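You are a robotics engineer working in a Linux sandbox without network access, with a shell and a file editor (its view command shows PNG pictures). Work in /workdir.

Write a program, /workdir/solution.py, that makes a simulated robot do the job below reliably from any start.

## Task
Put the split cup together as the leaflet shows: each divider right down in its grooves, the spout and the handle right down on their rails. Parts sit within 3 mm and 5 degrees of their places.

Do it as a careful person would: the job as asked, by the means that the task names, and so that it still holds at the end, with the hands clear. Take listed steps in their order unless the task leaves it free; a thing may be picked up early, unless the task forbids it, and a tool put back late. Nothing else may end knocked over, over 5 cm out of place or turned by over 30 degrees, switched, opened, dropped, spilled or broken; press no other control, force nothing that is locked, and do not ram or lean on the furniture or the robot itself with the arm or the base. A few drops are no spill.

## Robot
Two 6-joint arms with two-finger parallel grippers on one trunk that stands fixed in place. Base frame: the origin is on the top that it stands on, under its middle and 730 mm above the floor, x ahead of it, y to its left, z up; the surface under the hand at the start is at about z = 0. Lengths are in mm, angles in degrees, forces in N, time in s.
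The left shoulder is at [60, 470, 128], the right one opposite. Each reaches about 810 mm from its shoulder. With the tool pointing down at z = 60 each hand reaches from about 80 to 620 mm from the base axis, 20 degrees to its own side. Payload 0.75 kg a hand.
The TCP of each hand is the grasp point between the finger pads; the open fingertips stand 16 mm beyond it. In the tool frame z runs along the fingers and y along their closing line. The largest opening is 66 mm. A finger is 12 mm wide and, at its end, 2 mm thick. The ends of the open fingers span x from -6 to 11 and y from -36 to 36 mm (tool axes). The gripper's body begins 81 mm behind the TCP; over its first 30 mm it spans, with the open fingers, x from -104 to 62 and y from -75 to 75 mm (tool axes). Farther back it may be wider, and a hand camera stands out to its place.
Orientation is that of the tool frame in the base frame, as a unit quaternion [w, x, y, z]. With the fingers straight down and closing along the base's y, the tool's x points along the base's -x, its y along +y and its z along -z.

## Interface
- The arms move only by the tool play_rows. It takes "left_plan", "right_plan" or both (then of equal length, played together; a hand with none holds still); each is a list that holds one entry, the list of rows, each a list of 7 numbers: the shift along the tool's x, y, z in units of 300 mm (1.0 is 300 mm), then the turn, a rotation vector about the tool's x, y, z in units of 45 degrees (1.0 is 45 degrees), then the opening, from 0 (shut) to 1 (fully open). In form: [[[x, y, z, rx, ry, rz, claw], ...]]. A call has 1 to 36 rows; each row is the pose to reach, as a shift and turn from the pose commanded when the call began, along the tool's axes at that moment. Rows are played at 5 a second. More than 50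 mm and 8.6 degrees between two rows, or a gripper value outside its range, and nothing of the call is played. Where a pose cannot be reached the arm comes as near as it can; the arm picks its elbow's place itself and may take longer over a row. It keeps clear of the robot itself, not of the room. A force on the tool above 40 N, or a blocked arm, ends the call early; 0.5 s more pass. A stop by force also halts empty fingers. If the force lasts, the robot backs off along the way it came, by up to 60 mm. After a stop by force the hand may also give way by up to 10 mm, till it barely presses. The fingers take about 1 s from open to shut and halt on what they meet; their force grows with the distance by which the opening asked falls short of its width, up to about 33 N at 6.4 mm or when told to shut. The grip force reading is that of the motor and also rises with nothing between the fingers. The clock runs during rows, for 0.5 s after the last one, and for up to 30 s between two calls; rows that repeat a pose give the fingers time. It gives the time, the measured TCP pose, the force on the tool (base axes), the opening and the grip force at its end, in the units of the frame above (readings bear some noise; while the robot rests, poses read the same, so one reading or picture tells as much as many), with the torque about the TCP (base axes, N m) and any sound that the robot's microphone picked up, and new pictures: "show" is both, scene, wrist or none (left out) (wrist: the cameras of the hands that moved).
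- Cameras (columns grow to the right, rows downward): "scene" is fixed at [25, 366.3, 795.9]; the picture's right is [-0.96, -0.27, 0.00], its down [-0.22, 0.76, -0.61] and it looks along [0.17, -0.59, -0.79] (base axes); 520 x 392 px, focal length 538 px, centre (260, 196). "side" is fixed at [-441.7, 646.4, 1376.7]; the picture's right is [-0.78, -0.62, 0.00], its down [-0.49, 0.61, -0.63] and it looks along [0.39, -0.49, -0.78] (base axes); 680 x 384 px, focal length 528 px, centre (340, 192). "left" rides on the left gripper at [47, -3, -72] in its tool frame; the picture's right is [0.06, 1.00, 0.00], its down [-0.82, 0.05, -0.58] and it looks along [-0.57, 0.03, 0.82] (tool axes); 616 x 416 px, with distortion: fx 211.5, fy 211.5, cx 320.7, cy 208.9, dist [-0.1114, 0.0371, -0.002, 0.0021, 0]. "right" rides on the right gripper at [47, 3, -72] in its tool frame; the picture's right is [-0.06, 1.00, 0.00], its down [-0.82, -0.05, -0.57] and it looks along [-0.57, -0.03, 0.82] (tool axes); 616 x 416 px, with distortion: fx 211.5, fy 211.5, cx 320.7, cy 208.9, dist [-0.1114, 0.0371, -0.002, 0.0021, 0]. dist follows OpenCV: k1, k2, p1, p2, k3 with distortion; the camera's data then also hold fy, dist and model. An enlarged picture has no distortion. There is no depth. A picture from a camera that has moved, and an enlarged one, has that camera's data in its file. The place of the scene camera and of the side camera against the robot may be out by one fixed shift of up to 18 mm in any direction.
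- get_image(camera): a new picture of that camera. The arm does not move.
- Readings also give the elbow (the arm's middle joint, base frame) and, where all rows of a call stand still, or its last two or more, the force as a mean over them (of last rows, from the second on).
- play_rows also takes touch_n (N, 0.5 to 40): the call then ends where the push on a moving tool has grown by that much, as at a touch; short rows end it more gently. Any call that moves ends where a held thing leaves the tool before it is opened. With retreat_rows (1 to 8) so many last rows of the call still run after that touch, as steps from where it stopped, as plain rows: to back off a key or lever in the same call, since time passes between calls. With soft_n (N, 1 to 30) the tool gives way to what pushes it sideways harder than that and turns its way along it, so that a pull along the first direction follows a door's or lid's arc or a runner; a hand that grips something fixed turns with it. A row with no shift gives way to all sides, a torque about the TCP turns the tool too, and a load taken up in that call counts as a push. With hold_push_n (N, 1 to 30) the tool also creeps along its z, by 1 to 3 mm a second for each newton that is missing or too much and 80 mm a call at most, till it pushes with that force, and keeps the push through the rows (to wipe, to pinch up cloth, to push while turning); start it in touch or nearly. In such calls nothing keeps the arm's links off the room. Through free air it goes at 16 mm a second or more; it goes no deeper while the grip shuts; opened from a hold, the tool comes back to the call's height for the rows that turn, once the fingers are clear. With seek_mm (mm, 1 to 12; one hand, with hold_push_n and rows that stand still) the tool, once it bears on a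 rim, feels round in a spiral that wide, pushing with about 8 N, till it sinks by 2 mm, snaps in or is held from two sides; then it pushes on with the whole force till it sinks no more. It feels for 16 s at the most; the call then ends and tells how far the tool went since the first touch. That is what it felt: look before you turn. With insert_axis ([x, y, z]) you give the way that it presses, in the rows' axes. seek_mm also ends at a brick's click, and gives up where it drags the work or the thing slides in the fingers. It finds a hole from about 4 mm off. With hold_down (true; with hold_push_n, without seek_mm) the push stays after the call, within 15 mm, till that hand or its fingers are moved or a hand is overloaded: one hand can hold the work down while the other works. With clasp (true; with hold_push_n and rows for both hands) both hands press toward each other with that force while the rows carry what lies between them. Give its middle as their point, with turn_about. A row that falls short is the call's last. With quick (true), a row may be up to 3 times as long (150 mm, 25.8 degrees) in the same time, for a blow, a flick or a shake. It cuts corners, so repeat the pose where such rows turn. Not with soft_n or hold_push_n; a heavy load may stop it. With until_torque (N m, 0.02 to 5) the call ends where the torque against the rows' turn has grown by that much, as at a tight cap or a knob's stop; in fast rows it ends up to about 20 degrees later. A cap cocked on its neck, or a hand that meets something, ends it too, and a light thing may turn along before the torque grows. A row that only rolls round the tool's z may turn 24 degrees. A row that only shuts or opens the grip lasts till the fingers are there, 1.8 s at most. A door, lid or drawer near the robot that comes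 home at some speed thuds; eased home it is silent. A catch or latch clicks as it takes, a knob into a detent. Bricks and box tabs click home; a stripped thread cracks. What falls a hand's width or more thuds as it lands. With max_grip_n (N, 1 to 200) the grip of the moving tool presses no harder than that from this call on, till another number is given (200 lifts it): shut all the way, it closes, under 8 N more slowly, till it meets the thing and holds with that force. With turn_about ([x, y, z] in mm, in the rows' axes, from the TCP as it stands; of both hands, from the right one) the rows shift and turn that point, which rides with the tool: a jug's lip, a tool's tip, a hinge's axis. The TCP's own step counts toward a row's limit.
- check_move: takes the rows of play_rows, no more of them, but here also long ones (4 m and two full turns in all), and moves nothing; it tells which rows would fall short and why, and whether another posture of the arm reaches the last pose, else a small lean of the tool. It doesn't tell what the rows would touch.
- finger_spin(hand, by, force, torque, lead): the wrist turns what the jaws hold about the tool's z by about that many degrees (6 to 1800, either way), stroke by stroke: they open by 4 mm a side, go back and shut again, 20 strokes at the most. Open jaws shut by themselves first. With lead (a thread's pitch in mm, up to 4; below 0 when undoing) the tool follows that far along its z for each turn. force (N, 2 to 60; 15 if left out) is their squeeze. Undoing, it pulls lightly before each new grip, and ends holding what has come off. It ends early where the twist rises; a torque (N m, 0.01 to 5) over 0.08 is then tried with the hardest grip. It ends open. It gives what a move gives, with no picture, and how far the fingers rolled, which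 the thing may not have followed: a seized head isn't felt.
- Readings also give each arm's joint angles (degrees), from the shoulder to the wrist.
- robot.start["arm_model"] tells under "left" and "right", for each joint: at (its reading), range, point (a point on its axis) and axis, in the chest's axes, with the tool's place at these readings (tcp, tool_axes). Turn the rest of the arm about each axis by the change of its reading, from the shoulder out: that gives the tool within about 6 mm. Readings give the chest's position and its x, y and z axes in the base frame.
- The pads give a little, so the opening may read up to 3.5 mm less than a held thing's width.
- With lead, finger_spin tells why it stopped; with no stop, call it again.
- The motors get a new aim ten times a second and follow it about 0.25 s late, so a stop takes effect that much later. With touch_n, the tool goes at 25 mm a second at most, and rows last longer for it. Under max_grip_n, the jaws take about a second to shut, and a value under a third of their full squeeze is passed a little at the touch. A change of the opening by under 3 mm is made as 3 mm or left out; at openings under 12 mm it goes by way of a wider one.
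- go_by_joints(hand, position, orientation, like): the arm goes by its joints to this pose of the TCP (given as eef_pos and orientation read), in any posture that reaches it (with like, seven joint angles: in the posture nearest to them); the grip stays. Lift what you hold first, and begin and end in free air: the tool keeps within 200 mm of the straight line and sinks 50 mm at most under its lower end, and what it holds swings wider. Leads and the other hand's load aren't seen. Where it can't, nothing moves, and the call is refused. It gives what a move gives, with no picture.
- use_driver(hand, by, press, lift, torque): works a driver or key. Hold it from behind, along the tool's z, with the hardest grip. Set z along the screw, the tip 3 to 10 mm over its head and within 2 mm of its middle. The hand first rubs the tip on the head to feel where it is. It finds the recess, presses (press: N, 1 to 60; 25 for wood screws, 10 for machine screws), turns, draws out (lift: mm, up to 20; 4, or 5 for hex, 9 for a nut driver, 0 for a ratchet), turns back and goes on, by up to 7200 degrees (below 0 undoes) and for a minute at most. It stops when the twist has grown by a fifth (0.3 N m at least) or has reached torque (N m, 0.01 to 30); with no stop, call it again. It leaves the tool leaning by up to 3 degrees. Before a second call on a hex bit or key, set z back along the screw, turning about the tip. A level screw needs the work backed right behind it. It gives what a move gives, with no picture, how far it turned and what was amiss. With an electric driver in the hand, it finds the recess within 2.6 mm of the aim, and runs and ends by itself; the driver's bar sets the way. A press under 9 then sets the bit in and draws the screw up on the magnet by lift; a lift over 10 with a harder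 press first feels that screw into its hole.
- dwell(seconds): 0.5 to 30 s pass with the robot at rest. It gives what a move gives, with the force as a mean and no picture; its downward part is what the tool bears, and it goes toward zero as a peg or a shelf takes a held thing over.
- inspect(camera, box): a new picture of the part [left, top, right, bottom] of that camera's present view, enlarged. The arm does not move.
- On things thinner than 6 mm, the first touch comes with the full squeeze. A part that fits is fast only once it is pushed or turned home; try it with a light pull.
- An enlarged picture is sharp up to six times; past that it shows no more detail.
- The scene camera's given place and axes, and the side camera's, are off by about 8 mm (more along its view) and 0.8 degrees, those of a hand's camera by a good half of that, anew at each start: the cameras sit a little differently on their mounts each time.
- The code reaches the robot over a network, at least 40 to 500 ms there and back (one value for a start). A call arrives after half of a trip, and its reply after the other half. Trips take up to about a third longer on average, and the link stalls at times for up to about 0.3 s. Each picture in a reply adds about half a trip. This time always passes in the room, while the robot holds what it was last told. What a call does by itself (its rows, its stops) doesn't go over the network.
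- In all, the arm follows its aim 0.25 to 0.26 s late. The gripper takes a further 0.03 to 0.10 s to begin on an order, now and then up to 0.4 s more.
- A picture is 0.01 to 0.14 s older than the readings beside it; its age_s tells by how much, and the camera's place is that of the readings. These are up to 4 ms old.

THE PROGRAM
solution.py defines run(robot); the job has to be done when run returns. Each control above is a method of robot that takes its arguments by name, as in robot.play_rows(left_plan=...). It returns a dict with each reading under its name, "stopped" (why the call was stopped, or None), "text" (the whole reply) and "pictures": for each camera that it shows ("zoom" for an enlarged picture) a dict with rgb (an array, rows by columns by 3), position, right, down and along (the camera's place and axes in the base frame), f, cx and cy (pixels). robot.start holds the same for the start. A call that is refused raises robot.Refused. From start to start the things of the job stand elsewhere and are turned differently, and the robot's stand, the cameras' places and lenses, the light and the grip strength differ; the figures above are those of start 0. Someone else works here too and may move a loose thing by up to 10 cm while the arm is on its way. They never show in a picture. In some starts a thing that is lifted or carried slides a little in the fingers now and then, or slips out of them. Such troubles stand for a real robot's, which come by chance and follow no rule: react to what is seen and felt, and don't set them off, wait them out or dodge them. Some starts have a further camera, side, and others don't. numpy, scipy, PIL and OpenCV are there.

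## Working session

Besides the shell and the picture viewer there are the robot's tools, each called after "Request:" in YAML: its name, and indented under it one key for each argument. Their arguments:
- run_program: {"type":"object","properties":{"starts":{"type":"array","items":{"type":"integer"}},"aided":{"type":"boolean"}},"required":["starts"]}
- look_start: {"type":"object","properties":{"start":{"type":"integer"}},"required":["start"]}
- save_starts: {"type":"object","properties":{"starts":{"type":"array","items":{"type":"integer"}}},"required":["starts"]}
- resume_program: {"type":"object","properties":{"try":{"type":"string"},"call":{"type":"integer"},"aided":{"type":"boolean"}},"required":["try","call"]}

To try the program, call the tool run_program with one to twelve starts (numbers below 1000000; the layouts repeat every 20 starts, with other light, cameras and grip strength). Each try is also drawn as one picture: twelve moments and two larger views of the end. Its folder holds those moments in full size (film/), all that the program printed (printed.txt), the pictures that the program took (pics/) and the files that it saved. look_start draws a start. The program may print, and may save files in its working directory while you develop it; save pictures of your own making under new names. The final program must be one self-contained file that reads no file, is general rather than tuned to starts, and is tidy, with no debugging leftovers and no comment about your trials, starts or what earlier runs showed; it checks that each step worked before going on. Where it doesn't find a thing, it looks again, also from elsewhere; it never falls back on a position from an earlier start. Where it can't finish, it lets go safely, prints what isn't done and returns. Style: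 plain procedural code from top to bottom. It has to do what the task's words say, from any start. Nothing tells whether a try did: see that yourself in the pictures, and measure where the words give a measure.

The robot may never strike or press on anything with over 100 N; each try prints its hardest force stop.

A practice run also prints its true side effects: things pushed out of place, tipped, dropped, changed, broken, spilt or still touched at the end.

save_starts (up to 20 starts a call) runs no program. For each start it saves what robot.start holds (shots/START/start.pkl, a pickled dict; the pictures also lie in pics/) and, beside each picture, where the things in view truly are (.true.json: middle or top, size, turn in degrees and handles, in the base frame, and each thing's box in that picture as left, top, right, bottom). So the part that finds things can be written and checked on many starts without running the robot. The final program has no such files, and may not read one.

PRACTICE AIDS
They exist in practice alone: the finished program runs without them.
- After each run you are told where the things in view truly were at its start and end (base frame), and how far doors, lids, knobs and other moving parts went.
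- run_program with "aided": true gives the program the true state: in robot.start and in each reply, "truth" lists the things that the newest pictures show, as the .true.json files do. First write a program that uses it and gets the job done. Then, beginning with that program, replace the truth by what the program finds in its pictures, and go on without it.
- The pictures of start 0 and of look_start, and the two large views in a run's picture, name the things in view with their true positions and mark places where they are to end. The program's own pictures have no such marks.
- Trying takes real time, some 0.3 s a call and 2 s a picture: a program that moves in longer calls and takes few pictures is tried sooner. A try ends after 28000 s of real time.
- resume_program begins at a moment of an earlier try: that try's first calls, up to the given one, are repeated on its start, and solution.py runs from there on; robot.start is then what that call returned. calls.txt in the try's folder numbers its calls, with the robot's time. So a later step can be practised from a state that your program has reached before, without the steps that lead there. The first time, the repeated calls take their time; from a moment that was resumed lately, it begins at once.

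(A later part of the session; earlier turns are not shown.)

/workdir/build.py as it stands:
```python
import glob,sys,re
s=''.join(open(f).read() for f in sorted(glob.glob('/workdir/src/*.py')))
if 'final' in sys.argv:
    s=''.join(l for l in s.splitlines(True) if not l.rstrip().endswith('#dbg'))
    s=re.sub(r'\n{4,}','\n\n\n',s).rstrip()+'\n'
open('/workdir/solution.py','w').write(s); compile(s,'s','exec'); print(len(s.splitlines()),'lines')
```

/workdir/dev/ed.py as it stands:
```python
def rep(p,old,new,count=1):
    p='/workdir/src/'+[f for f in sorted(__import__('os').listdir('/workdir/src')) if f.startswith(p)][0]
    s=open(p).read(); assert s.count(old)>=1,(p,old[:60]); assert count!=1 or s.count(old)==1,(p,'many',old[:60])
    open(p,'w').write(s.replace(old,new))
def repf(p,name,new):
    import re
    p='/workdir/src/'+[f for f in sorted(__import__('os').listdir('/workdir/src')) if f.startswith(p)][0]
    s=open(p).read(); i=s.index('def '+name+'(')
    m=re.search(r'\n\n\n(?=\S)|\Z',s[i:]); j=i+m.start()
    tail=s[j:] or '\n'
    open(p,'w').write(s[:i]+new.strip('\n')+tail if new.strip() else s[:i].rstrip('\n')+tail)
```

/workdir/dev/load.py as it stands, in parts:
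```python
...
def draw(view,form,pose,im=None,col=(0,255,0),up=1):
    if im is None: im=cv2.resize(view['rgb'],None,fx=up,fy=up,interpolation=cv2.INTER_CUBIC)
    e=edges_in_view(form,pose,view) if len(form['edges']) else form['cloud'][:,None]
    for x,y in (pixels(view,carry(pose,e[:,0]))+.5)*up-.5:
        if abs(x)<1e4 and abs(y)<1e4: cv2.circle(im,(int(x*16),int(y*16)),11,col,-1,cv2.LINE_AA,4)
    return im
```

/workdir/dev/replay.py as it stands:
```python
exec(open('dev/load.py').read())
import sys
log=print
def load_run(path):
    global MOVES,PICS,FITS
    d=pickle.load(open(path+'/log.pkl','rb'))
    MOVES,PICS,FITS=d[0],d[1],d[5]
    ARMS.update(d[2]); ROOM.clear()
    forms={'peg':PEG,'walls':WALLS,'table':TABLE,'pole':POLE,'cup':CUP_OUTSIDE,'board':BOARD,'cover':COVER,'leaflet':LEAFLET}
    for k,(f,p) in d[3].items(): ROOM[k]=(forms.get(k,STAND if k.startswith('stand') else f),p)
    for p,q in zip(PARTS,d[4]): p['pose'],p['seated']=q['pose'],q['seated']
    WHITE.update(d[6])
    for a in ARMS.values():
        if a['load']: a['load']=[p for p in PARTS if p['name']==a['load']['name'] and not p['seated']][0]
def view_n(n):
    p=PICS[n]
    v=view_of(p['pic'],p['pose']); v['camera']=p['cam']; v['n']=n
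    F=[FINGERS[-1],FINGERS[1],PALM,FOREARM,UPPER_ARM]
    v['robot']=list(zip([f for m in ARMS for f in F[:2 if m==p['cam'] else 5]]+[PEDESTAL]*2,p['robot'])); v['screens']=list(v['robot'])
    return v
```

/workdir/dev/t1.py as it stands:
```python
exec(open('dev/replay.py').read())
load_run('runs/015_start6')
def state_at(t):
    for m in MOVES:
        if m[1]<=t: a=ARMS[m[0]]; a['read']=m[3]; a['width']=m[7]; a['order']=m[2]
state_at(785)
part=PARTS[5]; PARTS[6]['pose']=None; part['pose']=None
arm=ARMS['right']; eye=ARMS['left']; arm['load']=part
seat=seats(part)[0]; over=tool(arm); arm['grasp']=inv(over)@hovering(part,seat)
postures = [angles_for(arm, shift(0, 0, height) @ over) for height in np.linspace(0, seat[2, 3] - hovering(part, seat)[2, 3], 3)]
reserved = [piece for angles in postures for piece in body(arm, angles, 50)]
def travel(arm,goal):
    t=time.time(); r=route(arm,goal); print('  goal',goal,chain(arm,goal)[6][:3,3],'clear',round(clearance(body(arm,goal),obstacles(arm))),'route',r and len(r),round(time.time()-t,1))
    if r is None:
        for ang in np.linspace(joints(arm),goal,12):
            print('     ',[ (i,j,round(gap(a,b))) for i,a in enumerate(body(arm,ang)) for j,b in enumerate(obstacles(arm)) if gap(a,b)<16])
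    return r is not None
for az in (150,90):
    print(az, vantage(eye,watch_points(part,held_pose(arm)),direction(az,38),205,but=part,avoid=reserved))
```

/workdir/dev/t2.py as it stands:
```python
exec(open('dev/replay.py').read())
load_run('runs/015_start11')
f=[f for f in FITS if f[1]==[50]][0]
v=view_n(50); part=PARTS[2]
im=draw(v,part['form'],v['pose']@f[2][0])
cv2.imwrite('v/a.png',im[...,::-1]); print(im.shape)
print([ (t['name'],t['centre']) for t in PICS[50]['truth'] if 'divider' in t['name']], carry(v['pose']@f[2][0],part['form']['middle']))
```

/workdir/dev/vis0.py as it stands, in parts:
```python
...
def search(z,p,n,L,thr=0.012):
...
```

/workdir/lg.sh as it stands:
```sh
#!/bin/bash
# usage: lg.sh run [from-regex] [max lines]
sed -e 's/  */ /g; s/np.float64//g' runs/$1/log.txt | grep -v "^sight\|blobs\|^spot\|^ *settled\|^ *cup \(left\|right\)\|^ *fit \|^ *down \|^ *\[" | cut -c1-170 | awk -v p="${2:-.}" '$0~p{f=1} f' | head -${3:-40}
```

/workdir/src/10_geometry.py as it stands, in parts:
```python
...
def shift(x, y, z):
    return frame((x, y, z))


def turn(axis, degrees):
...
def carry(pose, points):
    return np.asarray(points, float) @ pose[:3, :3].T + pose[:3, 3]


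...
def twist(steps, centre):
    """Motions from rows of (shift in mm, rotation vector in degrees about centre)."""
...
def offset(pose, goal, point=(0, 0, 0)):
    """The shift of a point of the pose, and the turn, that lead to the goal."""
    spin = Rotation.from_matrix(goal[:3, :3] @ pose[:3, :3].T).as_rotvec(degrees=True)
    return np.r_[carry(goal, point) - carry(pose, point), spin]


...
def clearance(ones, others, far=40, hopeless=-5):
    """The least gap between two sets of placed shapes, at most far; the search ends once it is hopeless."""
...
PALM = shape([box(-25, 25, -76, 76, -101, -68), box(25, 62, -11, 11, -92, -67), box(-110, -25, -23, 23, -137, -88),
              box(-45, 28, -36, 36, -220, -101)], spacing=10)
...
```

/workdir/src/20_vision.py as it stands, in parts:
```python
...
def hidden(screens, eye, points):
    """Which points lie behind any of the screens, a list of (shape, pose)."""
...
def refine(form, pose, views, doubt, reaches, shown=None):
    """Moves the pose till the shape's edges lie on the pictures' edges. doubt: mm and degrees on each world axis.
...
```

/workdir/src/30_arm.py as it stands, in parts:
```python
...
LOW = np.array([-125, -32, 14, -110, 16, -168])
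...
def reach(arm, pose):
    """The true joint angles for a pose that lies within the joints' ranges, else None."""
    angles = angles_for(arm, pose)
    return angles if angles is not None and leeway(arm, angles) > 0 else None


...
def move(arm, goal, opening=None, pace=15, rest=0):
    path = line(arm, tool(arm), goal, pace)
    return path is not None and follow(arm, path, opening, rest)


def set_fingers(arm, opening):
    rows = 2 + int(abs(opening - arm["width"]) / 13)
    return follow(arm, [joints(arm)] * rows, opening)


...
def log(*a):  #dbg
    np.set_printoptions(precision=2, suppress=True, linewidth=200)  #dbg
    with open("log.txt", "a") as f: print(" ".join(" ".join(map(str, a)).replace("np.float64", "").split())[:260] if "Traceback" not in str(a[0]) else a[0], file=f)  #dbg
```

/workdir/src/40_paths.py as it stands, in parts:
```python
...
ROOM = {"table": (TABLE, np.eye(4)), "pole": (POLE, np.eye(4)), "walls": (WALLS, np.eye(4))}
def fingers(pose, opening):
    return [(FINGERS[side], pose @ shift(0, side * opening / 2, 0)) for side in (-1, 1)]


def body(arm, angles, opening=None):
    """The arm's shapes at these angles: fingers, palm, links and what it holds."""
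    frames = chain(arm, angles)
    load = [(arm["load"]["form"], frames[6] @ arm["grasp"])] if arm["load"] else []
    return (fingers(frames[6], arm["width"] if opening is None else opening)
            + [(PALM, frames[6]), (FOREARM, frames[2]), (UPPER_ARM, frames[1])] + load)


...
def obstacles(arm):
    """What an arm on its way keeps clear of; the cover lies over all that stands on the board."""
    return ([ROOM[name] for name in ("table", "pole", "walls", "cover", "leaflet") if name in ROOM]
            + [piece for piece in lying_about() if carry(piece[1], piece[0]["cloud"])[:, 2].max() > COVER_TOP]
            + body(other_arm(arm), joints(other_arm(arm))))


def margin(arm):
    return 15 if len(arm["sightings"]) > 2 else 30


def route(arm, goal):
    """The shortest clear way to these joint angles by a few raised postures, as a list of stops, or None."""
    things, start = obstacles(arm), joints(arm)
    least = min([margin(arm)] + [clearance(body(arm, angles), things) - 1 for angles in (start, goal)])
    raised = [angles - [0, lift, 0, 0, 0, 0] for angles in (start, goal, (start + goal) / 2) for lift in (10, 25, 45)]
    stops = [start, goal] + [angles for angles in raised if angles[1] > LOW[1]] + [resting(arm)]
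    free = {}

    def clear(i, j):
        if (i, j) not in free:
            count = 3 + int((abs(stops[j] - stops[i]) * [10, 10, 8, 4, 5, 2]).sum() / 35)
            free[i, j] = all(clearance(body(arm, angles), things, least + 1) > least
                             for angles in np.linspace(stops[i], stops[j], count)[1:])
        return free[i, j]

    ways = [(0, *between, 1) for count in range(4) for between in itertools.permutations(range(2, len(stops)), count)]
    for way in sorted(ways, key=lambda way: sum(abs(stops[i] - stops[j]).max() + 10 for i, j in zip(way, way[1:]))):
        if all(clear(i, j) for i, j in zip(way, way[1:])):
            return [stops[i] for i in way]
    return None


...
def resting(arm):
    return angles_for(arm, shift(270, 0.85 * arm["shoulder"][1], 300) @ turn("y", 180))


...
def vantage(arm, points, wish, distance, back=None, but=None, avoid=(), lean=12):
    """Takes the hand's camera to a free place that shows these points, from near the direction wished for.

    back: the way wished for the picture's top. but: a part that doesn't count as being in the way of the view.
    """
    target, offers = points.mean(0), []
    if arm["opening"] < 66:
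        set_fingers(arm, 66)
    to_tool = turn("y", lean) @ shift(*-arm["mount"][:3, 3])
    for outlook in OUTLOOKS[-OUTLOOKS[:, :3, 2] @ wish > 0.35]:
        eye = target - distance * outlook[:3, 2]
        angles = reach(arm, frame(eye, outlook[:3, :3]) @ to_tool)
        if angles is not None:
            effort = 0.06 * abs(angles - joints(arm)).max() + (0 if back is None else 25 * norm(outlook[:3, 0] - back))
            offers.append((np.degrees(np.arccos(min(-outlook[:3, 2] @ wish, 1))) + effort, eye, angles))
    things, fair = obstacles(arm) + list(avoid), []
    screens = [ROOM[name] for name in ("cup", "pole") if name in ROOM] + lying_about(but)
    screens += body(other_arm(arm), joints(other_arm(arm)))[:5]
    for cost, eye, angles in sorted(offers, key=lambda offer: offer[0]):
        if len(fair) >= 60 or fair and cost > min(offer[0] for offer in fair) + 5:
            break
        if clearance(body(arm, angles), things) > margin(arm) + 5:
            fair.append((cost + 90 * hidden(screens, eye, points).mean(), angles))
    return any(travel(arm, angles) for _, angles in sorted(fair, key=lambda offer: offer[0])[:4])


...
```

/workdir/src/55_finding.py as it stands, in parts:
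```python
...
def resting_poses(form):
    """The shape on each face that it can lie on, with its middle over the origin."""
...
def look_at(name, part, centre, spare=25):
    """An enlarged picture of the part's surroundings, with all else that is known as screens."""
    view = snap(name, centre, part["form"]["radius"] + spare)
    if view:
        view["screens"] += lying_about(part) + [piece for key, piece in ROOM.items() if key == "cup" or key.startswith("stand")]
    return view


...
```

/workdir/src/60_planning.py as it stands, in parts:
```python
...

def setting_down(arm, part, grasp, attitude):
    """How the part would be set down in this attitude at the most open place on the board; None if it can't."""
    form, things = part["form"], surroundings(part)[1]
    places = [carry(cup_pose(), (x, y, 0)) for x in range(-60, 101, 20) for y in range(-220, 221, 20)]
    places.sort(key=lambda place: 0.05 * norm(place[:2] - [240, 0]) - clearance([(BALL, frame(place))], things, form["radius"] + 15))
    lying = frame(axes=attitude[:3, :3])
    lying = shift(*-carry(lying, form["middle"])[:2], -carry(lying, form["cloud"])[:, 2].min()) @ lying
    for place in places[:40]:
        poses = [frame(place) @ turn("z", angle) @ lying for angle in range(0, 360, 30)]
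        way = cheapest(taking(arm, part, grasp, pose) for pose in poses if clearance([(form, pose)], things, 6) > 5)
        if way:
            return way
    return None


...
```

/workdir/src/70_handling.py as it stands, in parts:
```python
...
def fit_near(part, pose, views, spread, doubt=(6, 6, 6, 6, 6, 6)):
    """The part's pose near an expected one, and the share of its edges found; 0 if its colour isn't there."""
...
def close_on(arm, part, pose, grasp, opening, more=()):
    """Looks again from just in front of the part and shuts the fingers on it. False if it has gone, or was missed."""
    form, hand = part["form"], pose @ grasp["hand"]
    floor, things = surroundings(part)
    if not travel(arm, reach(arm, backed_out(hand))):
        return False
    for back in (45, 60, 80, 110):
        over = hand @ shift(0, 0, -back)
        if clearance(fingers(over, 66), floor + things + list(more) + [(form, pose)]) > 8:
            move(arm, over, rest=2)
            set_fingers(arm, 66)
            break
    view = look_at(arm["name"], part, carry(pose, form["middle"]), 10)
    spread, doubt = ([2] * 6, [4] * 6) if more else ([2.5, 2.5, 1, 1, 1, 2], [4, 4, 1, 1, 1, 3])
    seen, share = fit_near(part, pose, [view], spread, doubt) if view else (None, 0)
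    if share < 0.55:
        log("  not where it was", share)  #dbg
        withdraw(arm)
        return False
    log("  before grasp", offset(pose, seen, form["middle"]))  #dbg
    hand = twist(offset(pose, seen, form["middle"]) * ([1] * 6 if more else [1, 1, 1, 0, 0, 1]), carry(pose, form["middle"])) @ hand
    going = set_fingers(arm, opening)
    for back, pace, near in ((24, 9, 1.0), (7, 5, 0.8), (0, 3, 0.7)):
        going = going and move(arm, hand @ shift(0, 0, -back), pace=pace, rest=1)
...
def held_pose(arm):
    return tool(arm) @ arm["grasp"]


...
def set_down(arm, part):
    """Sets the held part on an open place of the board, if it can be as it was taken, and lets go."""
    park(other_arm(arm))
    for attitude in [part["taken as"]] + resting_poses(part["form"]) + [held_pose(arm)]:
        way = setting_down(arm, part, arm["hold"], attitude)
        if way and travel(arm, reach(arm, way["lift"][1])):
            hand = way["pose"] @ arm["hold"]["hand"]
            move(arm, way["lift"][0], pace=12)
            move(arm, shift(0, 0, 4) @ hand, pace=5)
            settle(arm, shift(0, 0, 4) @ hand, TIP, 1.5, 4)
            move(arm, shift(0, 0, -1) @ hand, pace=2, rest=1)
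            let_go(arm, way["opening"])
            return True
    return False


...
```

View /workdir/v/a.png

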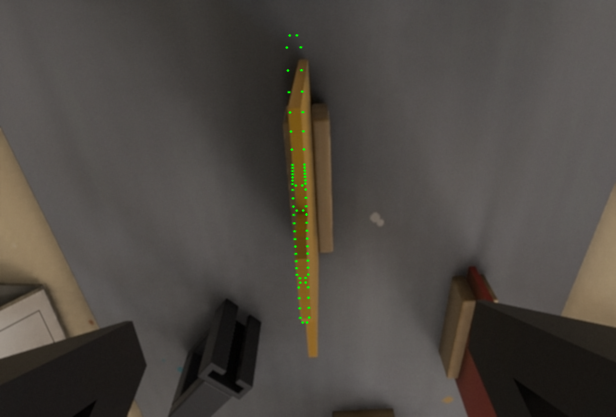

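```bash
cd /workdir && cat >> dev/t2.py <<'E'
seen=v['pose']@f[2][0]; mid=part['form']['middle']
o=np.array([2.71,-12.84,1.1,-3.72,-1.53,-2.39])
exp=inv(twist(o,carry(seen,mid)-o[:3]))@seen
print(offset(exp,seen,mid))
v['screens']+=[p for k,p in ROOM.items() if k.startswith('stand') or k=='cup']
p,s=refine(part['form'],exp,[v],[4,4,1,1,1,3],(8,6,5,4,3,3)); print('refine',offset(exp,p,mid),s)
im=draw(v,part['form'],exp,col=(255,0,255),up=2); im=draw(v,part['form'],p,im,up=2)
for k in range(8):
    p,s=fit_near(part,exp,[v],[2.5,2.5,1,1,1,2],[4,4,1,1,1,3]); print(offset(exp,p,mid),s)
cv2.imwrite('v/a.png',im[40:780,450:800,::-1])
E
python dev/t2.py | grep -v "fit med"
```

```text
(417, 616, 3)
[('narrow divider', [120.0, -85.0, 58.0]), ('medium divider', [183.0, 49.0, 62.0]), ('wide divider', [170.0, 48.0, 62.0]), ('medium divider', [196.0, -160.0, 58.0]), ('narrow divider', [195.0, 260.0, 58.0])] [ 192.37 -173.46   58.6 ]
[  2.71 -12.84   1.1   -3.72  -1.53  -2.39]
refine [ 0.57  1.36  0.19 -0.39 -1.54 -2.33] 0.5675675675675675
[  2.87 -10.91  -1.74  -2.76  -1.54  -2.46] 0.6857142857142857
[-0.43 -6.93 -4.33 -1.95 -0.88 -2.39] 0.6805555555555556
[ 3.13 -9.38 -3.93 -3.14 -1.73 -2.39] 0.6944444444444444
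[  3.05 -11.34  -3.39  -3.95  -1.71  -2.58] 0.6857142857142857
[-0.19 -8.27 -5.4   2.3  -1.29 -2.15] 0.7297297297297297
[  3.09 -11.31  -3.43  -3.92  -1.76  -2.59] 0.6857142857142857
[ -0.14 -11.13  -3.61   1.53  -1.49  -1.97] 0.7125
[  2.92 -10.74  -1.99  -2.65  -1.58  -2.46] 0.6857142857142857
```

View /workdir/v/a.png

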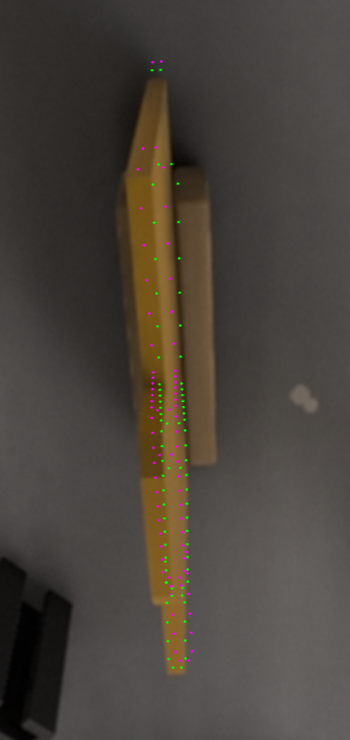

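```bash
cd /workdir && python - <<'E'
exec(open('dev/ed.py').read())
rep('70','''    for back in (45, 60, 80, 110):
        over = hand @ shift(0, 0, -back)
        if clearance(fingers(over, 66), floor + things + list(more) + [(form, pose)]) > 8:
            move(arm, over, rest=2)
            set_fingers(arm, 66)
            break
    view = look_at(arm["name"], part, carry(pose, form["middle"]), 10)
    spread, doubt = ([2] * 6, [4] * 6) if more else ([2.5, 2.5, 1, 1, 1, 2], [4, 4, 1, 1, 1, 3])
    seen, share = fit_near(part, pose, [view], spread, doubt) if view else (None, 0)
''','''    views = []
    for aside in (30, 0):
        for over in (hand @ shift(0, aside, -back) for back in (45, 60, 80, 110)):
            if reach(arm, over) is not None and clearance(fingers(over, 66) + [(PALM, over)], floor + things + list(more) + [(form, pose)]) > 8:
                move(arm, over, rest=2)
                set_fingers(arm, 66)
                break
        views += [dict(view, play=0.1) for view in [look_at(arm["name"], part, carry(pose, form["middle"]), 10)] if view]
    spread, doubt = ([2] * 6, [4] * 6) if more else ([2.5, 2.5, 1, 1, 1, 2], [4, 4, 1, 1, 1, 3])
    seen, share = fit_near(part, pose, views, spread, doubt) if views else (None, 0)
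''')
rep('40','''    things, fair = obstacles(arm) + list(avoid), []
''','''    things, tried = obstacles(arm) + list(avoid), []
''')
rep('40','''    for cost, eye, angles in sorted(offers, key=lambda offer: offer[0]):
        if len(fair) >= 60 or fair and cost > min(offer[0] for offer in fair) + 5:
            break
        if clearance(body(arm, angles), things) > margin(arm) + 5:
            fair.append((cost + 90 * hidden(screens, eye, points).mean(), angles))
    return any(travel(arm, angles) for _, angles in sorted(fair, key=lambda offer: offer[0])[:4])
''','''    while len(tried) < 5:
        fair = []
        for cost, eye, angles in sorted(offers, key=lambda offer: offer[0]):
            if len(fair) >= 60 or fair and cost > min(offer[0] for offer in fair) + 5:
                break
            if all(abs(angles - other).max() > 40 for other in tried) and clearance(body(arm, angles), things) > margin(arm) + 5:
                fair.append((cost + 90 * hidden(screens, eye, points).mean(), angles))
        if not fair:
            break
        tried.append(min(fair, key=lambda offer: offer[0])[1])
        if travel(arm, tried[-1]):
            return True
    return False
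''')
rep('40','''    stops = [start, goal] + [angles for angles in raised if angles[1] > LOW[1]] + [resting(arm)]
''','''    turned = [np.r_[start[:3], goal[3:]] - [0, 10, 0, 0, 0, 0], np.r_[goal[:3], start[3:]] - [0, 10, 0, 0, 0, 0]]
    stops = [start, goal] + [angles for angles in raised + turned if angles[1] > LOW[1]] + [resting(arm)]
''')
rep('40','"""The shortest clear way to these joint angles by a few raised postures, as a list of stops, or None."""','"""The shortest clear way to these joint angles by a few raised or turned postures, as a list of stops, or None."""')
rep('70','''    for attitude in [part["taken as"]] + resting_poses(part["form"]) + [held_pose(arm)]:
        way = setting_down(arm, part, arm["hold"], attitude)
''','''    attitudes = [part["taken as"]] + resting_poses(part["form"]) + [turn("y", 180) @ arm["grasp"]]
    for height, attitude in itertools.product((0, 15), attitudes):
        way = setting_down(arm, part, arm["hold"], attitude, height)
''')
rep('60','''def setting_down(arm, part, grasp, attitude):
    """How the part would be set down in this attitude at the most open place on the board; None if it can't."""''','''def setting_down(arm, part, grasp, attitude, height):
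    """How the part would be let go in this attitude, so high over the most open place on the board; None if it can't."""''')
rep('60','''-carry(lying, form["cloud"])[:, 2].min()) @ lying
    for place''','''height - carry(lying, form["cloud"])[:, 2].min()) @ lying
    for place''')
E
python dev/t1.py | grep -v "^      " | cut -c1-200 | head; python build.py
```

```text
  goal [-101.76    5.99  120.09   88.61   50.37   61.37] [132.91  73.72 179.83] clear 37 route 4 1.0
150 True
  goal [-34.77  35.19  80.26 -68.64  86.63  52.55] [303.32  76.53 180.81] clear 21 route 2 0.1
90 True
1871 lines
```

Request:
run_program:
  starts: [20,24,28,30,35,36,37,38,39,23]
  aided: true

```text
start 20: the program ran to its end; ended at 1041 s after 432 calls; force stops 0; side effects: none; picture: runs/016_start20/film.png
truly, at the start (base frame, mm): narrow divider middle [170.0, -235.0, 58.0], turned -90.0 degrees; medium divider middle [316.0, 110.0, 58.0], turned -90.0 degrees; wide divider middle [170.0, 35.0, 58.0], turned -90.0 degrees; medium divider middle [246.0, -310.0, 58.0], turned -90.0 degrees; narrow divider middle [245.0, 110.0, 58.0], turned -90.0 degrees; cup handle middle [321.0, -168.0, 37.0], turned 57.0 degrees; pouring spout middle [388.0, -9.0, 13.0], turned -164.0 degrees; split cup middle [220.0, -100.0, 51.0], turned -90.0 degrees; split cup leaflet middle [508.0, -66.0, 133.0], turned -90.0 degrees; cup parts board middle [240.0, -100.0, 18.0], turned -90.0 degrees; yellow poured coaster middle [375.0, 435.0, 4.0], turned -97.0 degrees; purple poured coaster middle [215.0, 445.0, 4.0], turned -86.0 degrees
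truly, at the end (base frame, mm): narrow divider middle [246.0, -99.0, 62.0], turned -90.0 degrees; medium divider middle [207.0, -99.0, 62.0], turned -90.0 degrees; wide divider middle [220.0, -99.0, 62.0], turned -90.0 degrees; medium divider middle [233.0, -99.0, 62.0], turned -90.0 degrees; narrow divider middle [194.0, -99.0, 62.0], turned -90.0 degrees; cup handle middle [220.0, -167.0, 55.0], turned -90.0 degrees; pouring spout middle [220.0, -42.0, 81.0], turned 91.0 degrees; purple poured coaster middle [215.0, 445.0, 4.0], turned -86.0 degrees; yellow poured coaster middle [375.0, 435.0, 4.0], turned -97.0 degrees; orange poured coaster middle [225.0, -640.0, 4.0], turned -93.0 degrees; green poured coaster middle [535.0, 450.0, 4.0], turned -88.0 degrees; split cup middle [220.0, -99.0, 51.0], turned -90.0 degrees; blue poured coaster middle [385.0, -650.0, 4.0], turned -84.0 degrees; cup parts board middle [240.0, -100.0, 18.0], turned -90.0 degrees
The cup is put together.

start 24: the program ran to its end; ended at 944 s after 417 calls; force stops 0; side effects: none; picture: runs/016_start24/film.png
truly, at the start (base frame, mm): narrow divider middle [220.0, -235.0, 58.0], turned -90.0 degrees; medium divider middle [366.0, 110.0, 58.0], turned -90.0 degrees; wide divider middle [220.0, 35.0, 58.0], turned -90.0 degrees; medium divider middle [296.0, -310.0, 58.0], turned -90.0 degrees; narrow divider middle [295.0, 110.0, 58.0], turned -90.0 degrees; cup handle middle [408.0, -192.0, 37.0], turned 175.0 degrees; pouring spout middle [403.0, -21.0, 31.0], turned -147.0 degrees; split cup middle [270.0, -100.0, 51.0], turned -90.0 degrees; cup parts board middle [290.0, -100.0, 18.0], turned -90.0 degrees; split cup leaflet middle [550.0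, -42.0, 133.0], turned -92.0 degrees; yellow poured coaster middle [425.0, 435.0, 4.0], turned -97.0 degrees; purple poured coaster middle [265.0, 445.0, 4.0], turned -86.0 degrees
truly, at the end (base frame, mm): narrow divider middle [296.0, -100.0, 62.0], turned 90.0 degrees; medium divider middle [256.0, -99.0, 62.0], turned -90.0 degrees; wide divider middle [269.0, -99.0, 62.0], turned -90.0 degrees; medium divider middle [282.0, -99.0, 62.0], turned -90.0 degrees; narrow divider middle [244.0, -99.0, 62.0], turned -90.0 degrees; cup handle middle [269.0, -167.0, 55.0], turned -90.0 degrees; pouring spout middle [270.0, -42.0, 81.0], turned 90.0 degrees; purple poured coaster middle [265.0, 445.0, 4.0], turned -86.0 degrees; yellow poured coaster middle [425.0, 435.0, 4.0], turned -97.0 degrees; orange poured coaster middle [275.0, -640.0, 4.0], turned -93.0 degrees; split cup middle [269.0, -99.0, 51.0], turned -90.0 degrees; cup parts board middle [290.0, -100.0, 18.0], turned -90.0 degrees; blue poured coaster middle [435.0, -650.0, 4.0], turned -84.0 degrees; green poured coaster middle [585.0, 450.0, 4.0], turned -88.0 degrees
The cup is put together.

start 28: the program ran to its end; ended at 1081 s after 449 calls; force stops 0; side effects: none; picture: runs/016_start28/film.png
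truly, at the start (base frame, mm): narrow divider middle [220.0, -235.0, 58.0], turned -90.0 degrees; medium divider middle [366.0, 110.0, 58.0], turned -90.0 degrees; wide divider middle [220.0, 35.0, 58.0], turned -90.0 degrees; medium divider middle [296.0, -310.0, 58.0], turned -90.0 degrees; narrow divider middle [295.0, 110.0, 58.0], turned -90.0 degrees; cup handle middle [452.0, -165.0, 10.0], turned 88.0 degrees; pouring spout middle [408.0, 9.0, 31.0], turned -2.0 degrees; split cup middle [270.0, -100.0, 51.0], turned -90.0 degrees; cup parts board middle [290.0, -100.0, 18.0], turned -90.0 degrees; split cup leaflet middle [574.0, -29.0, 133.0], turned -88.0 degrees
truly, at the end (base frame, mm): narrow divider middle [295.0, -99.0, 62.0], turned -89.0 degrees; medium divider middle [282.0, -100.0, 62.0], turned -89.0 degrees; wide divider middle [270.0, -99.0, 62.0], turned -89.0 degrees; medium divider middle [256.0, -99.0, 62.0], turned -90.0 degrees; narrow divider middle [244.0, -99.0, 62.0], turned -90.0 degrees; cup handle middle [270.0, -167.0, 55.0], turned -90.0 degrees; pouring spout middle [269.0, -42.0, 81.0], turned 90.0 degrees; purple poured coaster middle [265.0, 445.0, 4.0], turned -86.0 degrees; yellow poured coaster middle [425.0, 435.0, 4.0], turned -97.0 degrees; orange poured coaster middle [275.0, -640.0, 4.0], turned -93.0 degrees; split cup middle [270.0, -99.0, 51.0], turned -90.0 degrees; blue poured coaster middle [435.0, -650.0, 4.0], turned -84.0 degrees; cup parts board middle [290.0, -100.0, 18.0], turned -90.0 degrees; green poured coaster middle [585.0, 450.0, 4.0], turned -88.0 degrees
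The cup is put together.

start 30: the program ran to its end; ended at 1257 s after 544 calls; force stops 0; side effects: none; picture: runs/016_start30/film.png
truly, at the start (base frame, mm): narrow divider middle [270.0, -235.0, 58.0], turned -90.0 degrees; medium divider middle [416.0, 110.0, 58.0], turned -90.0 degrees; wide divider middle [270.0, 35.0, 58.0], turned -90.0 degrees; medium divider middle [346.0, -310.0, 58.0], turned -90.0 degrees; narrow divider middle [345.0, 110.0, 58.0], turned -90.0 degrees; cup handle middle [433.0, -204.0, 37.0], turned -61.0 degrees; pouring spout middle [489.0, -21.0, 11.0], turned 67.0 degrees; split cup middle [320.0, -100.0, 51.0], turned -90.0 degrees; cup parts board middle [340.0, -100.0, 18.0], turned -90.0 degrees; split cup leaflet middle [609.0, -158.0, 133.0], turned -88.0 degrees
truly, at the end (base frame, mm): narrow divider middle [294.0, -99.0, 62.0], turned -90.0 degrees; medium divider middle [332.0, -99.0, 62.0], turned -90.0 degrees; wide divider middle [319.0, -99.0, 62.0], turned -90.0 degrees; medium divider middle [307.0, -99.0, 62.0], turned 90.0 degrees; narrow divider middle [345.0, -100.0, 62.0], turned -90.0 degrees; cup handle middle [320.0, -167.0, 55.0], turned -90.0 degrees; pouring spout middle [319.0, -42.0, 81.0], turned 89.0 degrees; purple poured coaster middle [315.0, 445.0, 4.0], turned -86.0 degrees; yellow poured coaster middle [475.0, 435.0, 4.0], turned -97.0 degrees; orange poured coaster middle [325.0, -640.0, 4.0], turned -93.0 degrees; split cup middle [320.0, -99.0, 51.0], turned -90.0 degrees; cup parts board middle [340.0, -100.0, 18.0], turned -90.0 degrees; blue poured coaster middle [485.0, -650.0, 4.0], turned -84.0 degrees
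The cup is put together.

start 35: the program ran to its end; ended at 1190 s after 446 calls; force stops 0; side effects: none; picture: runs/016_start35/film.png
truly, at the start (base frame, mm): narrow divider middle [170.0, -185.0, 58.0], turned -90.0 degrees; medium divider middle [316.0, 160.0, 58.0], turned -90.0 degrees; wide divider middle [170.0, 85.0, 58.0], turned -90.0 degrees; medium divider middle [246.0, -260.0, 58.0], turned -90.0 degrees; narrow divider middle [245.0, 160.0, 58.0], turned -90.0 degrees; cup handle middle [355.0, -93.0, 37.0], turned -43.0 degrees; pouring spout middle [359.0, 22.0, 31.0], turned -107.0 degrees; split cup middle [220.0, -50.0, 51.0], turned -90.0 degrees; split cup leaflet middle [498.0, -75.0, 133.0], turned -89.0 degrees; cup parts board middle [240.0, -50.0, 18.0], turned -90.0 degrees; yellow poured coaster middle [375.0, 485.0, 4.0], turned -97.0 degrees; purple poured coaster middle [215.0, 495.0, 4.0], turned -86.0 degrees
truly, at the end (base frame, mm): narrow divider middle [246.0, -51.0, 62.0], turned -91.0 degrees; medium divider middle [232.0, -50.0, 62.0], turned -91.0 degrees; wide divider middle [220.0, -51.0, 62.0], turned -91.0 degrees; medium divider middle [207.0, -50.0, 62.0], turned -91.0 degrees; narrow divider middle [194.0, -50.0, 62.0], turned -91.0 degrees; cup handle middle [219.0, -118.0, 55.0], turned -91.0 degrees; pouring spout middle [220.0, 7.0, 81.0], turned 89.0 degrees; purple poured coaster middle [215.0, 495.0, 4.0], turned -86.0 degrees; yellow poured coaster middle [375.0, 485.0, 4.0], turned -97.0 degrees; orange poured coaster middle [225.0, -590.0, 4.0], turned -93.0 degrees; blue poured coaster middle [385.0, -600.0, 4.0], turned -84.0 degrees; green poured coaster middle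 [535.0, 500.0, 4.0], turned -88.0 degrees; split cup middle [220.0, -50.0, 51.0], turned -91.0 degrees; red poured coaster middle [545.0, -585.0, 4.0], turned -95.0 degrees; split cup leaflet middle [498.0, -75.0, 133.0], turned -89.0 degrees
The cup is put together.

start 36: the program ran to its end; ended at 927 s after 406 calls; force stops 0; side effects: none; picture: runs/016_start36/film.png
truly, at the start (base frame, mm): narrow divider middle [170.0, -135.0, 58.0], turned -90.0 degrees; medium divider middle [316.0, 210.0, 58.0], turned -90.0 degrees; wide divider middle [170.0, 135.0, 58.0], turned -90.0 degrees; medium divider middle [246.0, -210.0, 58.0], turned -90.0 degrees; narrow divider middle [245.0, 210.0, 58.0], turned -90.0 degrees; cup handle middle [274.0, -127.0, 37.0], turned 131.0 degrees; pouring spout middle [360.0, 107.0, 31.0], turned 50.0 degrees; split cup leaflet middle [501.0, 27.0, 133.0], turned -91.0 degrees; split cup middle [220.0, 0.0, 51.0], turned -90.0 degrees; cup parts board middle [240.0, 0.0, 18.0], turned -90.0 degrees; yellow poured coaster middle [375.0, 535.0, 4.0], turned -97.0 degrees; purple poured coaster middle [215.0, 545.0, 4.0], turned -86.0 degrees; green poured coaster middle [535.0, 550.0, 4.0], turned -88.0 degrees
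truly, at the end (base frame, mm): narrow divider middle [246.0, 0.0, 62.0], turned -90.0 degrees; medium divider middle [232.0, -1.0, 62.0], turned -91.0 degrees; wide divider middle [219.0, -1.0, 62.0], turned -90.0 degrees; medium divider middle [206.0, 0.0, 62.0], turned -91.0 degrees; narrow divider middle [194.0, -2.0, 62.0], turned -90.0 degrees; cup handle middle [219.0, -68.0, 55.0], turned -91.0 degrees; pouring spout middle [220.0, 56.0, 81.0], turned 89.0 degrees; orange poured coaster middle [225.0, -540.0, 4.0], turned -93.0 degrees; purple poured coaster middle [215.0, 545.0, 4.0], turned -86.0 degrees; yellow poured coaster middle [375.0, 535.0, 4.0], turned -97.0 degrees; blue poured coaster middle [385.0, -550.0, 4.0], turned -84.0 degrees; red poured coaster middle [545.0, -535.0, 4.0], turned -95.0 degrees; green poured coaster middle [535.0, 550.0, 4.0], turned -88.0 degrees
The cup is put together.

start 37: the program ran to its end; ended at 1592 s after 698 calls; force stops 0; side effects: none; picture: runs/016_start37/film.png
truly, at the start (base frame, mm): narrow divider middle [220.0, -85.0, 58.0], turned -90.0 degrees; medium divider middle [366.0, 260.0, 58.0], turned -90.0 degrees; wide divider middle [220.0, 185.0, 58.0], turned -90.0 degrees; medium divider middle [296.0, -160.0, 58.0], turned -90.0 degrees; narrow divider middle [295.0, 260.0, 58.0], turned -90.0 degrees; cup handle middle [396.0, -68.0, 37.0], turned 23.0 degrees; pouring spout middle [362.0, 106.0, 31.0], turned 37.0 degrees; blue poured coaster middle [435.0, -500.0, 4.0], turned -84.0 degrees; orange poured coaster middle [275.0, -490.0, 4.0], turned -93.0 degrees; red poured coaster middle [595.0, -485.0, 4.0], turned -95.0 degrees; yellow poured coaster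 middle [425.0, 585.0, 4.0], turned -97.0 degrees; purple poured coaster middle [265.0, 595.0, 4.0], turned -86.0 degrees; green poured coaster middle [585.0, 600.0, 4.0], turned -88.0 degrees
truly, at the end (base frame, mm): narrow divider middle [295.0, 52.0, 62.0], turned -90.0 degrees; medium divider middle [282.0, 51.0, 62.0], turned 90.0 degrees; wide divider middle [269.0, 51.0, 62.0], turned -90.0 degrees; medium divider middle [256.0, 51.0, 62.0], turned 90.0 degrees; narrow divider middle [243.0, 50.0, 62.0], turned -90.0 degrees; cup handle middle [270.0, -17.0, 55.0], turned -89.0 degrees; pouring spout middle [269.0, 108.0, 81.0], turned 90.0 degrees; orange poured coaster middle [275.0, -490.0, 4.0], turned -93.0 degrees; purple poured coaster middle [265.0, 595.0, 4.0], turned -86.0 degrees; blue poured coaster middle [435.0, -500.0, 4.0], turned -84.0 degrees; yellow poured coaster middle [425.0, 585.0, 4.0], turned -97.0 degrees; split cup middle [269.0, 51.0, 51.0], turned -90.0 degrees
The cup is put together.

start 38: the program ran to its end; ended at 1070 s after 419 calls; force stops 0; side effects: none; picture: runs/016_start38/film.png
truly, at the start (base frame, mm): narrow divider middle [270.0, -235.0, 58.0], turned -90.0 degrees; medium divider middle [416.0, 110.0, 58.0], turned -90.0 degrees; wide divider middle [270.0, 35.0, 58.0], turned -90.0 degrees; medium divider middle [346.0, -310.0, 58.0], turned -90.0 degrees; narrow divider middle [345.0, 110.0, 58.0], turned -90.0 degrees; cup handle middle [420.0, -242.0, 37.0], turned -66.0 degrees; pouring spout middle [400.0, -53.0, 31.0], turned 39.0 degrees; split cup middle [320.0, -100.0, 51.0], turned -90.0 degrees; cup parts board middle [340.0, -100.0, 18.0], turned -90.0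 degrees; purple poured coaster middle [315.0, 445.0, 4.0], turned -86.0 degrees; split cup leaflet middle [612.0, -147.0, 133.0], turned -88.0 degrees; yellow poured coaster middle [475.0, 435.0, 4.0], turned -97.0 degrees
truly, at the end (base frame, mm): narrow divider middle [294.0, -99.0, 62.0], turned -90.0 degrees; medium divider middle [334.0, -99.0, 62.0], turned -90.0 degrees; wide divider middle [321.0, -100.0, 62.0], turned -90.0 degrees; medium divider middle [307.0, -100.0, 62.0], turned 90.0 degrees; narrow divider middle [346.0, -101.0, 62.0], turned -90.0 degrees; cup handle middle [321.0, -167.0, 55.0], turned -90.0 degrees; pouring spout middle [320.0, -43.0, 81.0], turned 90.0 degrees; purple poured coaster middle [315.0, 445.0, 4.0], turned -86.0 degrees; yellow poured coaster middle [475.0, 435.0, 4.0], turned -97.0 degrees; orange poured coaster middle [325.0, -640.0, 4.0], turned -93.0 degrees; split cup middle [320.0, -100.0, 51.0], turned -90.0 degrees; cup parts board middle [340.0, -100.0, 18.0], turned -90.0 degrees; blue poured coaster middle [485.0, -650.0, 4.0], turned -84.0 degrees
The cup is put together.

start 39: the program ran to its end; ended at 1166 s after 518 calls; force stops 0; side effects: none; picture: runs/016_start39/film.png
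truly, at the start (base frame, mm): narrow divider middle [170.0, -235.0, 58.0], turned -90.0 degrees; medium divider middle [316.0, 110.0, 58.0], turned -90.0 degrees; wide divider middle [170.0, 35.0, 58.0], turned -90.0 degrees; medium divider middle [246.0, -310.0, 58.0], turned -90.0 degrees; narrow divider middle [245.0, 110.0, 58.0], turned -90.0 degrees; cup handle middle [288.0, -235.0, 37.0], turned 157.0 degrees; pouring spout middle [283.0, 4.0, 31.0], turned -44.0 degrees; split cup middle [220.0, -100.0, 51.0], turned -90.0 degrees; cup parts board middle [240.0, -100.0, 18.0], turned -90.0 degrees; split cup leaflet middle [517.0, -108.0, 133.0], turned -86.0 degrees
truly, at the end (base frame, mm): narrow divider middle [245.0, -100.0, 62.0], turned -90.0 degrees; medium divider middle [232.0, -101.0, 62.0], turned -90.0 degrees; wide divider middle [219.0, -101.0, 62.0], turned -90.0 degrees; medium divider middle [206.0, -101.0, 62.0], turned -90.0 degrees; narrow divider middle [193.0, -102.0, 62.0], turned -90.0 degrees; cup handle middle [219.0, -169.0, 55.0], turned -90.0 degrees; pouring spout middle [220.0, -44.0, 81.0], turned 90.0 degrees; purple poured coaster middle [215.0, 445.0, 4.0], turned -86.0 degrees; yellow poured coaster middle [375.0, 435.0, 4.0], turned -97.0 degrees; orange poured coaster middle [225.0, -640.0, 4.0], turned -93.0 degrees; green poured coaster middle [535.0, 450.0, 4.0], turned -88.0 degrees; blue poured coaster middle [385.0, -650.0, 4.0], turned -84.0 degrees; split cup middle [219.0, -101.0, 51.0], turned -90.0 degrees; cup parts board middle [240.0, -100.0, 18.0], turned -90.0 degrees; split cup leaflet middle [517.0, -108.0, 133.0], turned -86.0 degrees
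The cup is put together.

start 23: the program ran to its end; ended at 1073 s after 429 calls; force stops 0; side effects: none; picture: runs/016_start23/film.png
truly, at the start (base frame, mm): narrow divider middle [170.0, -185.0, 58.0], turned -90.0 degrees; medium divider middle [316.0, 160.0, 58.0], turned -90.0 degrees; wide divider middle [170.0, 85.0, 58.0], turned -90.0 degrees; medium divider middle [246.0, -260.0, 58.0], turned -90.0 degrees; narrow divider middle [245.0, 160.0, 58.0], turned -90.0 degrees; cup handle middle [356.0, -78.0, 37.0], turned -53.0 degrees; pouring spout middle [358.0, 52.0, 31.0], turned -120.0 degrees; split cup leaflet middle [503.0, -63.0, 133.0], turned -89.0 degrees; split cup middle [220.0, -50.0, 51.0], turned -90.0 degrees; cup parts board middle [240.0, -50.0, 18.0], turned -90.0 degrees; yellow poured coaster middle [375.0, 485.0, 4.0], turned -97.0 degrees; purple poured coaster middle [215.0, 495.0, 4.0], turned -86.0 degrees
truly, at the end (base frame, mm): narrow divider middle [246.0, -50.0, 62.0], turned -90.0 degrees; medium divider middle [208.0, -51.0, 62.0], turned -90.0 degrees; wide divider middle [220.0, -50.0, 62.0], turned -90.0 degrees; medium divider middle [233.0, -51.0, 62.0], turned -90.0 degrees; narrow divider middle [195.0, -50.0, 62.0], turned -91.0 degrees; cup handle middle [220.0, -118.0, 55.0], turned -90.0 degrees; pouring spout middle [221.0, 7.0, 81.0], turned 87.0 degrees; purple poured coaster middle [215.0, 495.0, 4.0], turned -86.0 degrees; yellow poured coaster middle [375.0, 485.0, 4.0], turned -97.0 degrees; orange poured coaster middle [225.0, -590.0, 4.0], turned -93.0 degrees; blue poured coaster middle [385.0, -600.0, 4.0], turned -84.0 degrees; green poured coaster middle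 [535.0, 500.0, 4.0], turned -88.0 degrees; split cup middle [220.0, -50.0, 51.0], turned -90.0 degrees; red poured coaster middle [545.0, -585.0, 4.0], turned -95.0 degrees
The cup is put together.
```

```bash
cd /workdir; cat > dev/odd.py <<'E'
import glob,re,sys,numpy as np
for f in sorted(glob.glob('runs/%s*/log.txt'%sys.argv[1])):
    out=[];plans=0;part=''
    for l in open(f):
        l=l.strip()
        if l.startswith('PLAN'): plans+=1; part=l.split()[1][:3]
        m=re.search(r'(before grasp|in hand [\d.]+) \[(.*)\]',l)
        if m:
            v=np.array(m.group(2).split(),float)
            if np.linalg.norm(v[:3])>8 or np.linalg.norm(v[3:])>5: out.append(part+':'+m.group(1)[:2]+str(v.round(0).astype(int)))
        for k in ('DRAG','STOPPED','not where','not measured','REFUSED','nothing in','pressed','hand over','Traceback'):
            if l.startswith(k): out.append(part+':'+k)
    print(f[5:-8],plans,re.sub(' +',' ',' | '.join(out))[:420])
E
python dev/odd.py 016
```

```text
016_start20 7 spo:hand over
016_start23 7 spo:in[ 1 0 0 0 0 -16]
016_start24 7 
016_start28 7 han:hand over
016_start30 7 spo:hand over | spo:in[-2 0 0 0 0 14] | spo:in[-1 -3 0 0 -1 11]
016_start35 7 spo:in[ 2 0 0 0 0 -14]
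016_start36 7 
016_start37 9 nar:STOPPED | spo:not where | spo:in[-1 -1 1 4 0 29] | han:in[-2 8 6 9 0 0] | han:in[0 7 5 9 0 0] | han:not measured | han:hand over
016_start38 7 
016_start39 7 med:not measured | med:hand over | med:not where | spo:in[ 1 -1 1 0 0 13]
```

```bash
cd /workdir && grep "sits spout" runs/016_start23/log.txt; ./lg.sh 016_start37 "^PLAN narrow" 200 | grep -v "entered\|not settled" | cut -c1-160 | head -70
```

```text
sits spout 0.9 [ 0.69 0.04 -0.26 -0.33 -0.17 -2.05]
PLAN narrow divider ('left', 112, 'w', (3.0), 'bite', 13, 'slant', 20, 'open', (21.0), 'arm') t 565.5 cpu 65
before grasp [ 0.22 0.6 0.23 0.01 -0.06 0. ]
grasp miss [-0.62 0.3 -1.2 -0.06 -0.09 -0.01] width 1.8 of 3.0 [-2.2 7.4 -0.1]
NEXT left {'cost': 76, 'short': 10, 'opening': 9} t 603.7
in hand 0.79 [ 0.56 1.12 -4.83 -0.47 -0.34 -0.36]
in hand 0.96 [ 0.25 -1.17 0.08 -0.36 0.18 0.32]
sits narrow divider 0.91 [-0.04 0.62 -0.05 0.09 -0.26 0.23]
PLAN narrow divider ('left', 93, 'w', (3.0), 'bite', 10, 'slant', 0, 'open', (21.0), 'arm') t 683.2 cpu 72
before grasp [ 0.66 -2.52 -0.2 0.11 0.02 -0.28]
grasp miss [ 0.09 0.48 -0.06 0.19 0.05 0.2 ] width 1.8 of 3.0 [ 1.9 0. -0.3]
NEXT left {'cost': 56, 'short': 5, 'opening': 9} t 735.4
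STOPPED stopped in row 19 (right hand): the arm was blocked (upper arm on something outside); the commanded pose is now the measured one ['chest axes: [[1.0, 0.
in hand 0.91 [ 1.03 1.69 -0.09 0.27 -0.16 -0.05]
in hand 0.95 [ 0.11 0.01 0.21 -0.04 0.13 0.1 ]
sits narrow divider 0.92 [-0. -0.83 0.05 0.03 0.16 0.05]
PLAN spout ('left', 54, 'w', (37.2), 'bite', 13, 'slant', 0, 'open', (55.2), 'arm') t 843.8 cpu 82
not where it was 0.0
found spout [75, 76] 0.92 [342.68 153.83 28.07] 42.1 [0. 0. 1.] 8.0
PLAN spout ('left', 53, 'w', (37.2), 'bite', 13, 'slant', 0, 'open', (55.2), 'arm') t 887.2 cpu 87
before grasp [-0.13 -0.45 -0.41 -0.17 -0.14 0.08]
grasp miss [ 0.26 -0.51 -0.51 0.02 -0.17 0.04] width 35.3 of 37.2 [ 3.6 -3.9 -0.6]
NEXT left {'cost': 26, 'short': 1, 'opening': 55} t 949.0
in hand 0.93 [-0.79 -1.34 0.64 4.41 0.24 28.81]
in hand 0.96 [ 0.21 2.45 -0.86 0.05 -0.06 -0.4 ]
NEXT left {'cost': 38, 'short': 5, 'opening': 55} t 1016.8
in hand 0.9 [-0.08 0.62 -0.29 -0.13 -0.24 -0.82]
in hand 0.94 [-0.03 -0.55 -0.28 0.24 -0.04 0.19]
sits spout 0.92 [ 0.39 0.18 -0.2 -0.29 -0.17 -0.02]
PLAN handle ('right', 60, 'w', (15.8), 'bite', 11, 'slant', 0, 'open', (33.8), 'arm') t 1090.6 cpu 100
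before grasp [-0.18 0.37 0.57 -0.03 0.35 -0.21]
grasp miss [-3.44 -0.59 -4.85 -1.48 -0.75 2.18] width 33.9 of 15.8 [-0.6 -1. 1.4]
found handle [93, 94] 0.82 [400.6 -69.67 37.32] 23.0 [-0. 0. -1.] 11.7
PLAN handle ('right', 60, 'w', (15.8), 'bite', 11, 'slant', 0, 'open', (33.8), 'arm') t 1155.0 cpu 105
before grasp [-1.06 -0.42 0.5 -0.17 0.38 -0.22]
grasp miss [-2.89 1.3 -3.58 -1.18 -1.01 2.25] width 14.7 of 15.8 [-7.5 -9.6 0.3]
NEXT right {'cost': 25, 'short': 1, 'opening': 34} t 1218.4
in hand 0.94 [-0.11 -2.76 -5.37 -2.33 0.11 -0.58]
in hand 0.95 [ 0.4 0.22 0.01 1.18 -0.1 0.43]
NEXT right {'cost': 25, 'short': 1, 'opening': 34} t 1298.7
in hand 0.84 [-1.57 7.96 6.33 8.96 0.35 -0.28]
in hand 0.9 [ 0.67 -0.69 -0.57 1.18 0.02 0.33]
NEXT right {'cost': 29, 'short': 1, 'opening': 34} t 1374.3
in hand 0.87 [0.14 6.81 5. 9.24 0.04 0.19]
not measured, or can't seat True
NEXT right {'cost': 93, 'opening': 34, 'letting go': 34} t 1392.2
in hand 0.83 [ 0.28 -0.2 1.63 -0.54 -0.28 -1.06]
hand over (15.333333333333332, (33.8)) 15.8 33.8
before grasp [-0.53 -1.72 0.57 0.41 -0.66 -0.3 ]
grasp miss [ 0.28 0.8 0.65 -0.05 -0.32 0.17] width 14.7 of 15.8 [-0.3 5.6 1. ]
NEXT left {'cost': 25, 'short': 1, 'opening': 34} t 1479.8
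in hand 0.9 [-0.27 -0.4 -0.78 -0. 0.16 -1.61]
in hand 0.88 [ 0.15 0.07 -0.05 -0.67 0.23 -0.02]
sits handle 0.9 [ 0.56 -0.38 0.28 0.55 -0.03 1.18]
END None []
```

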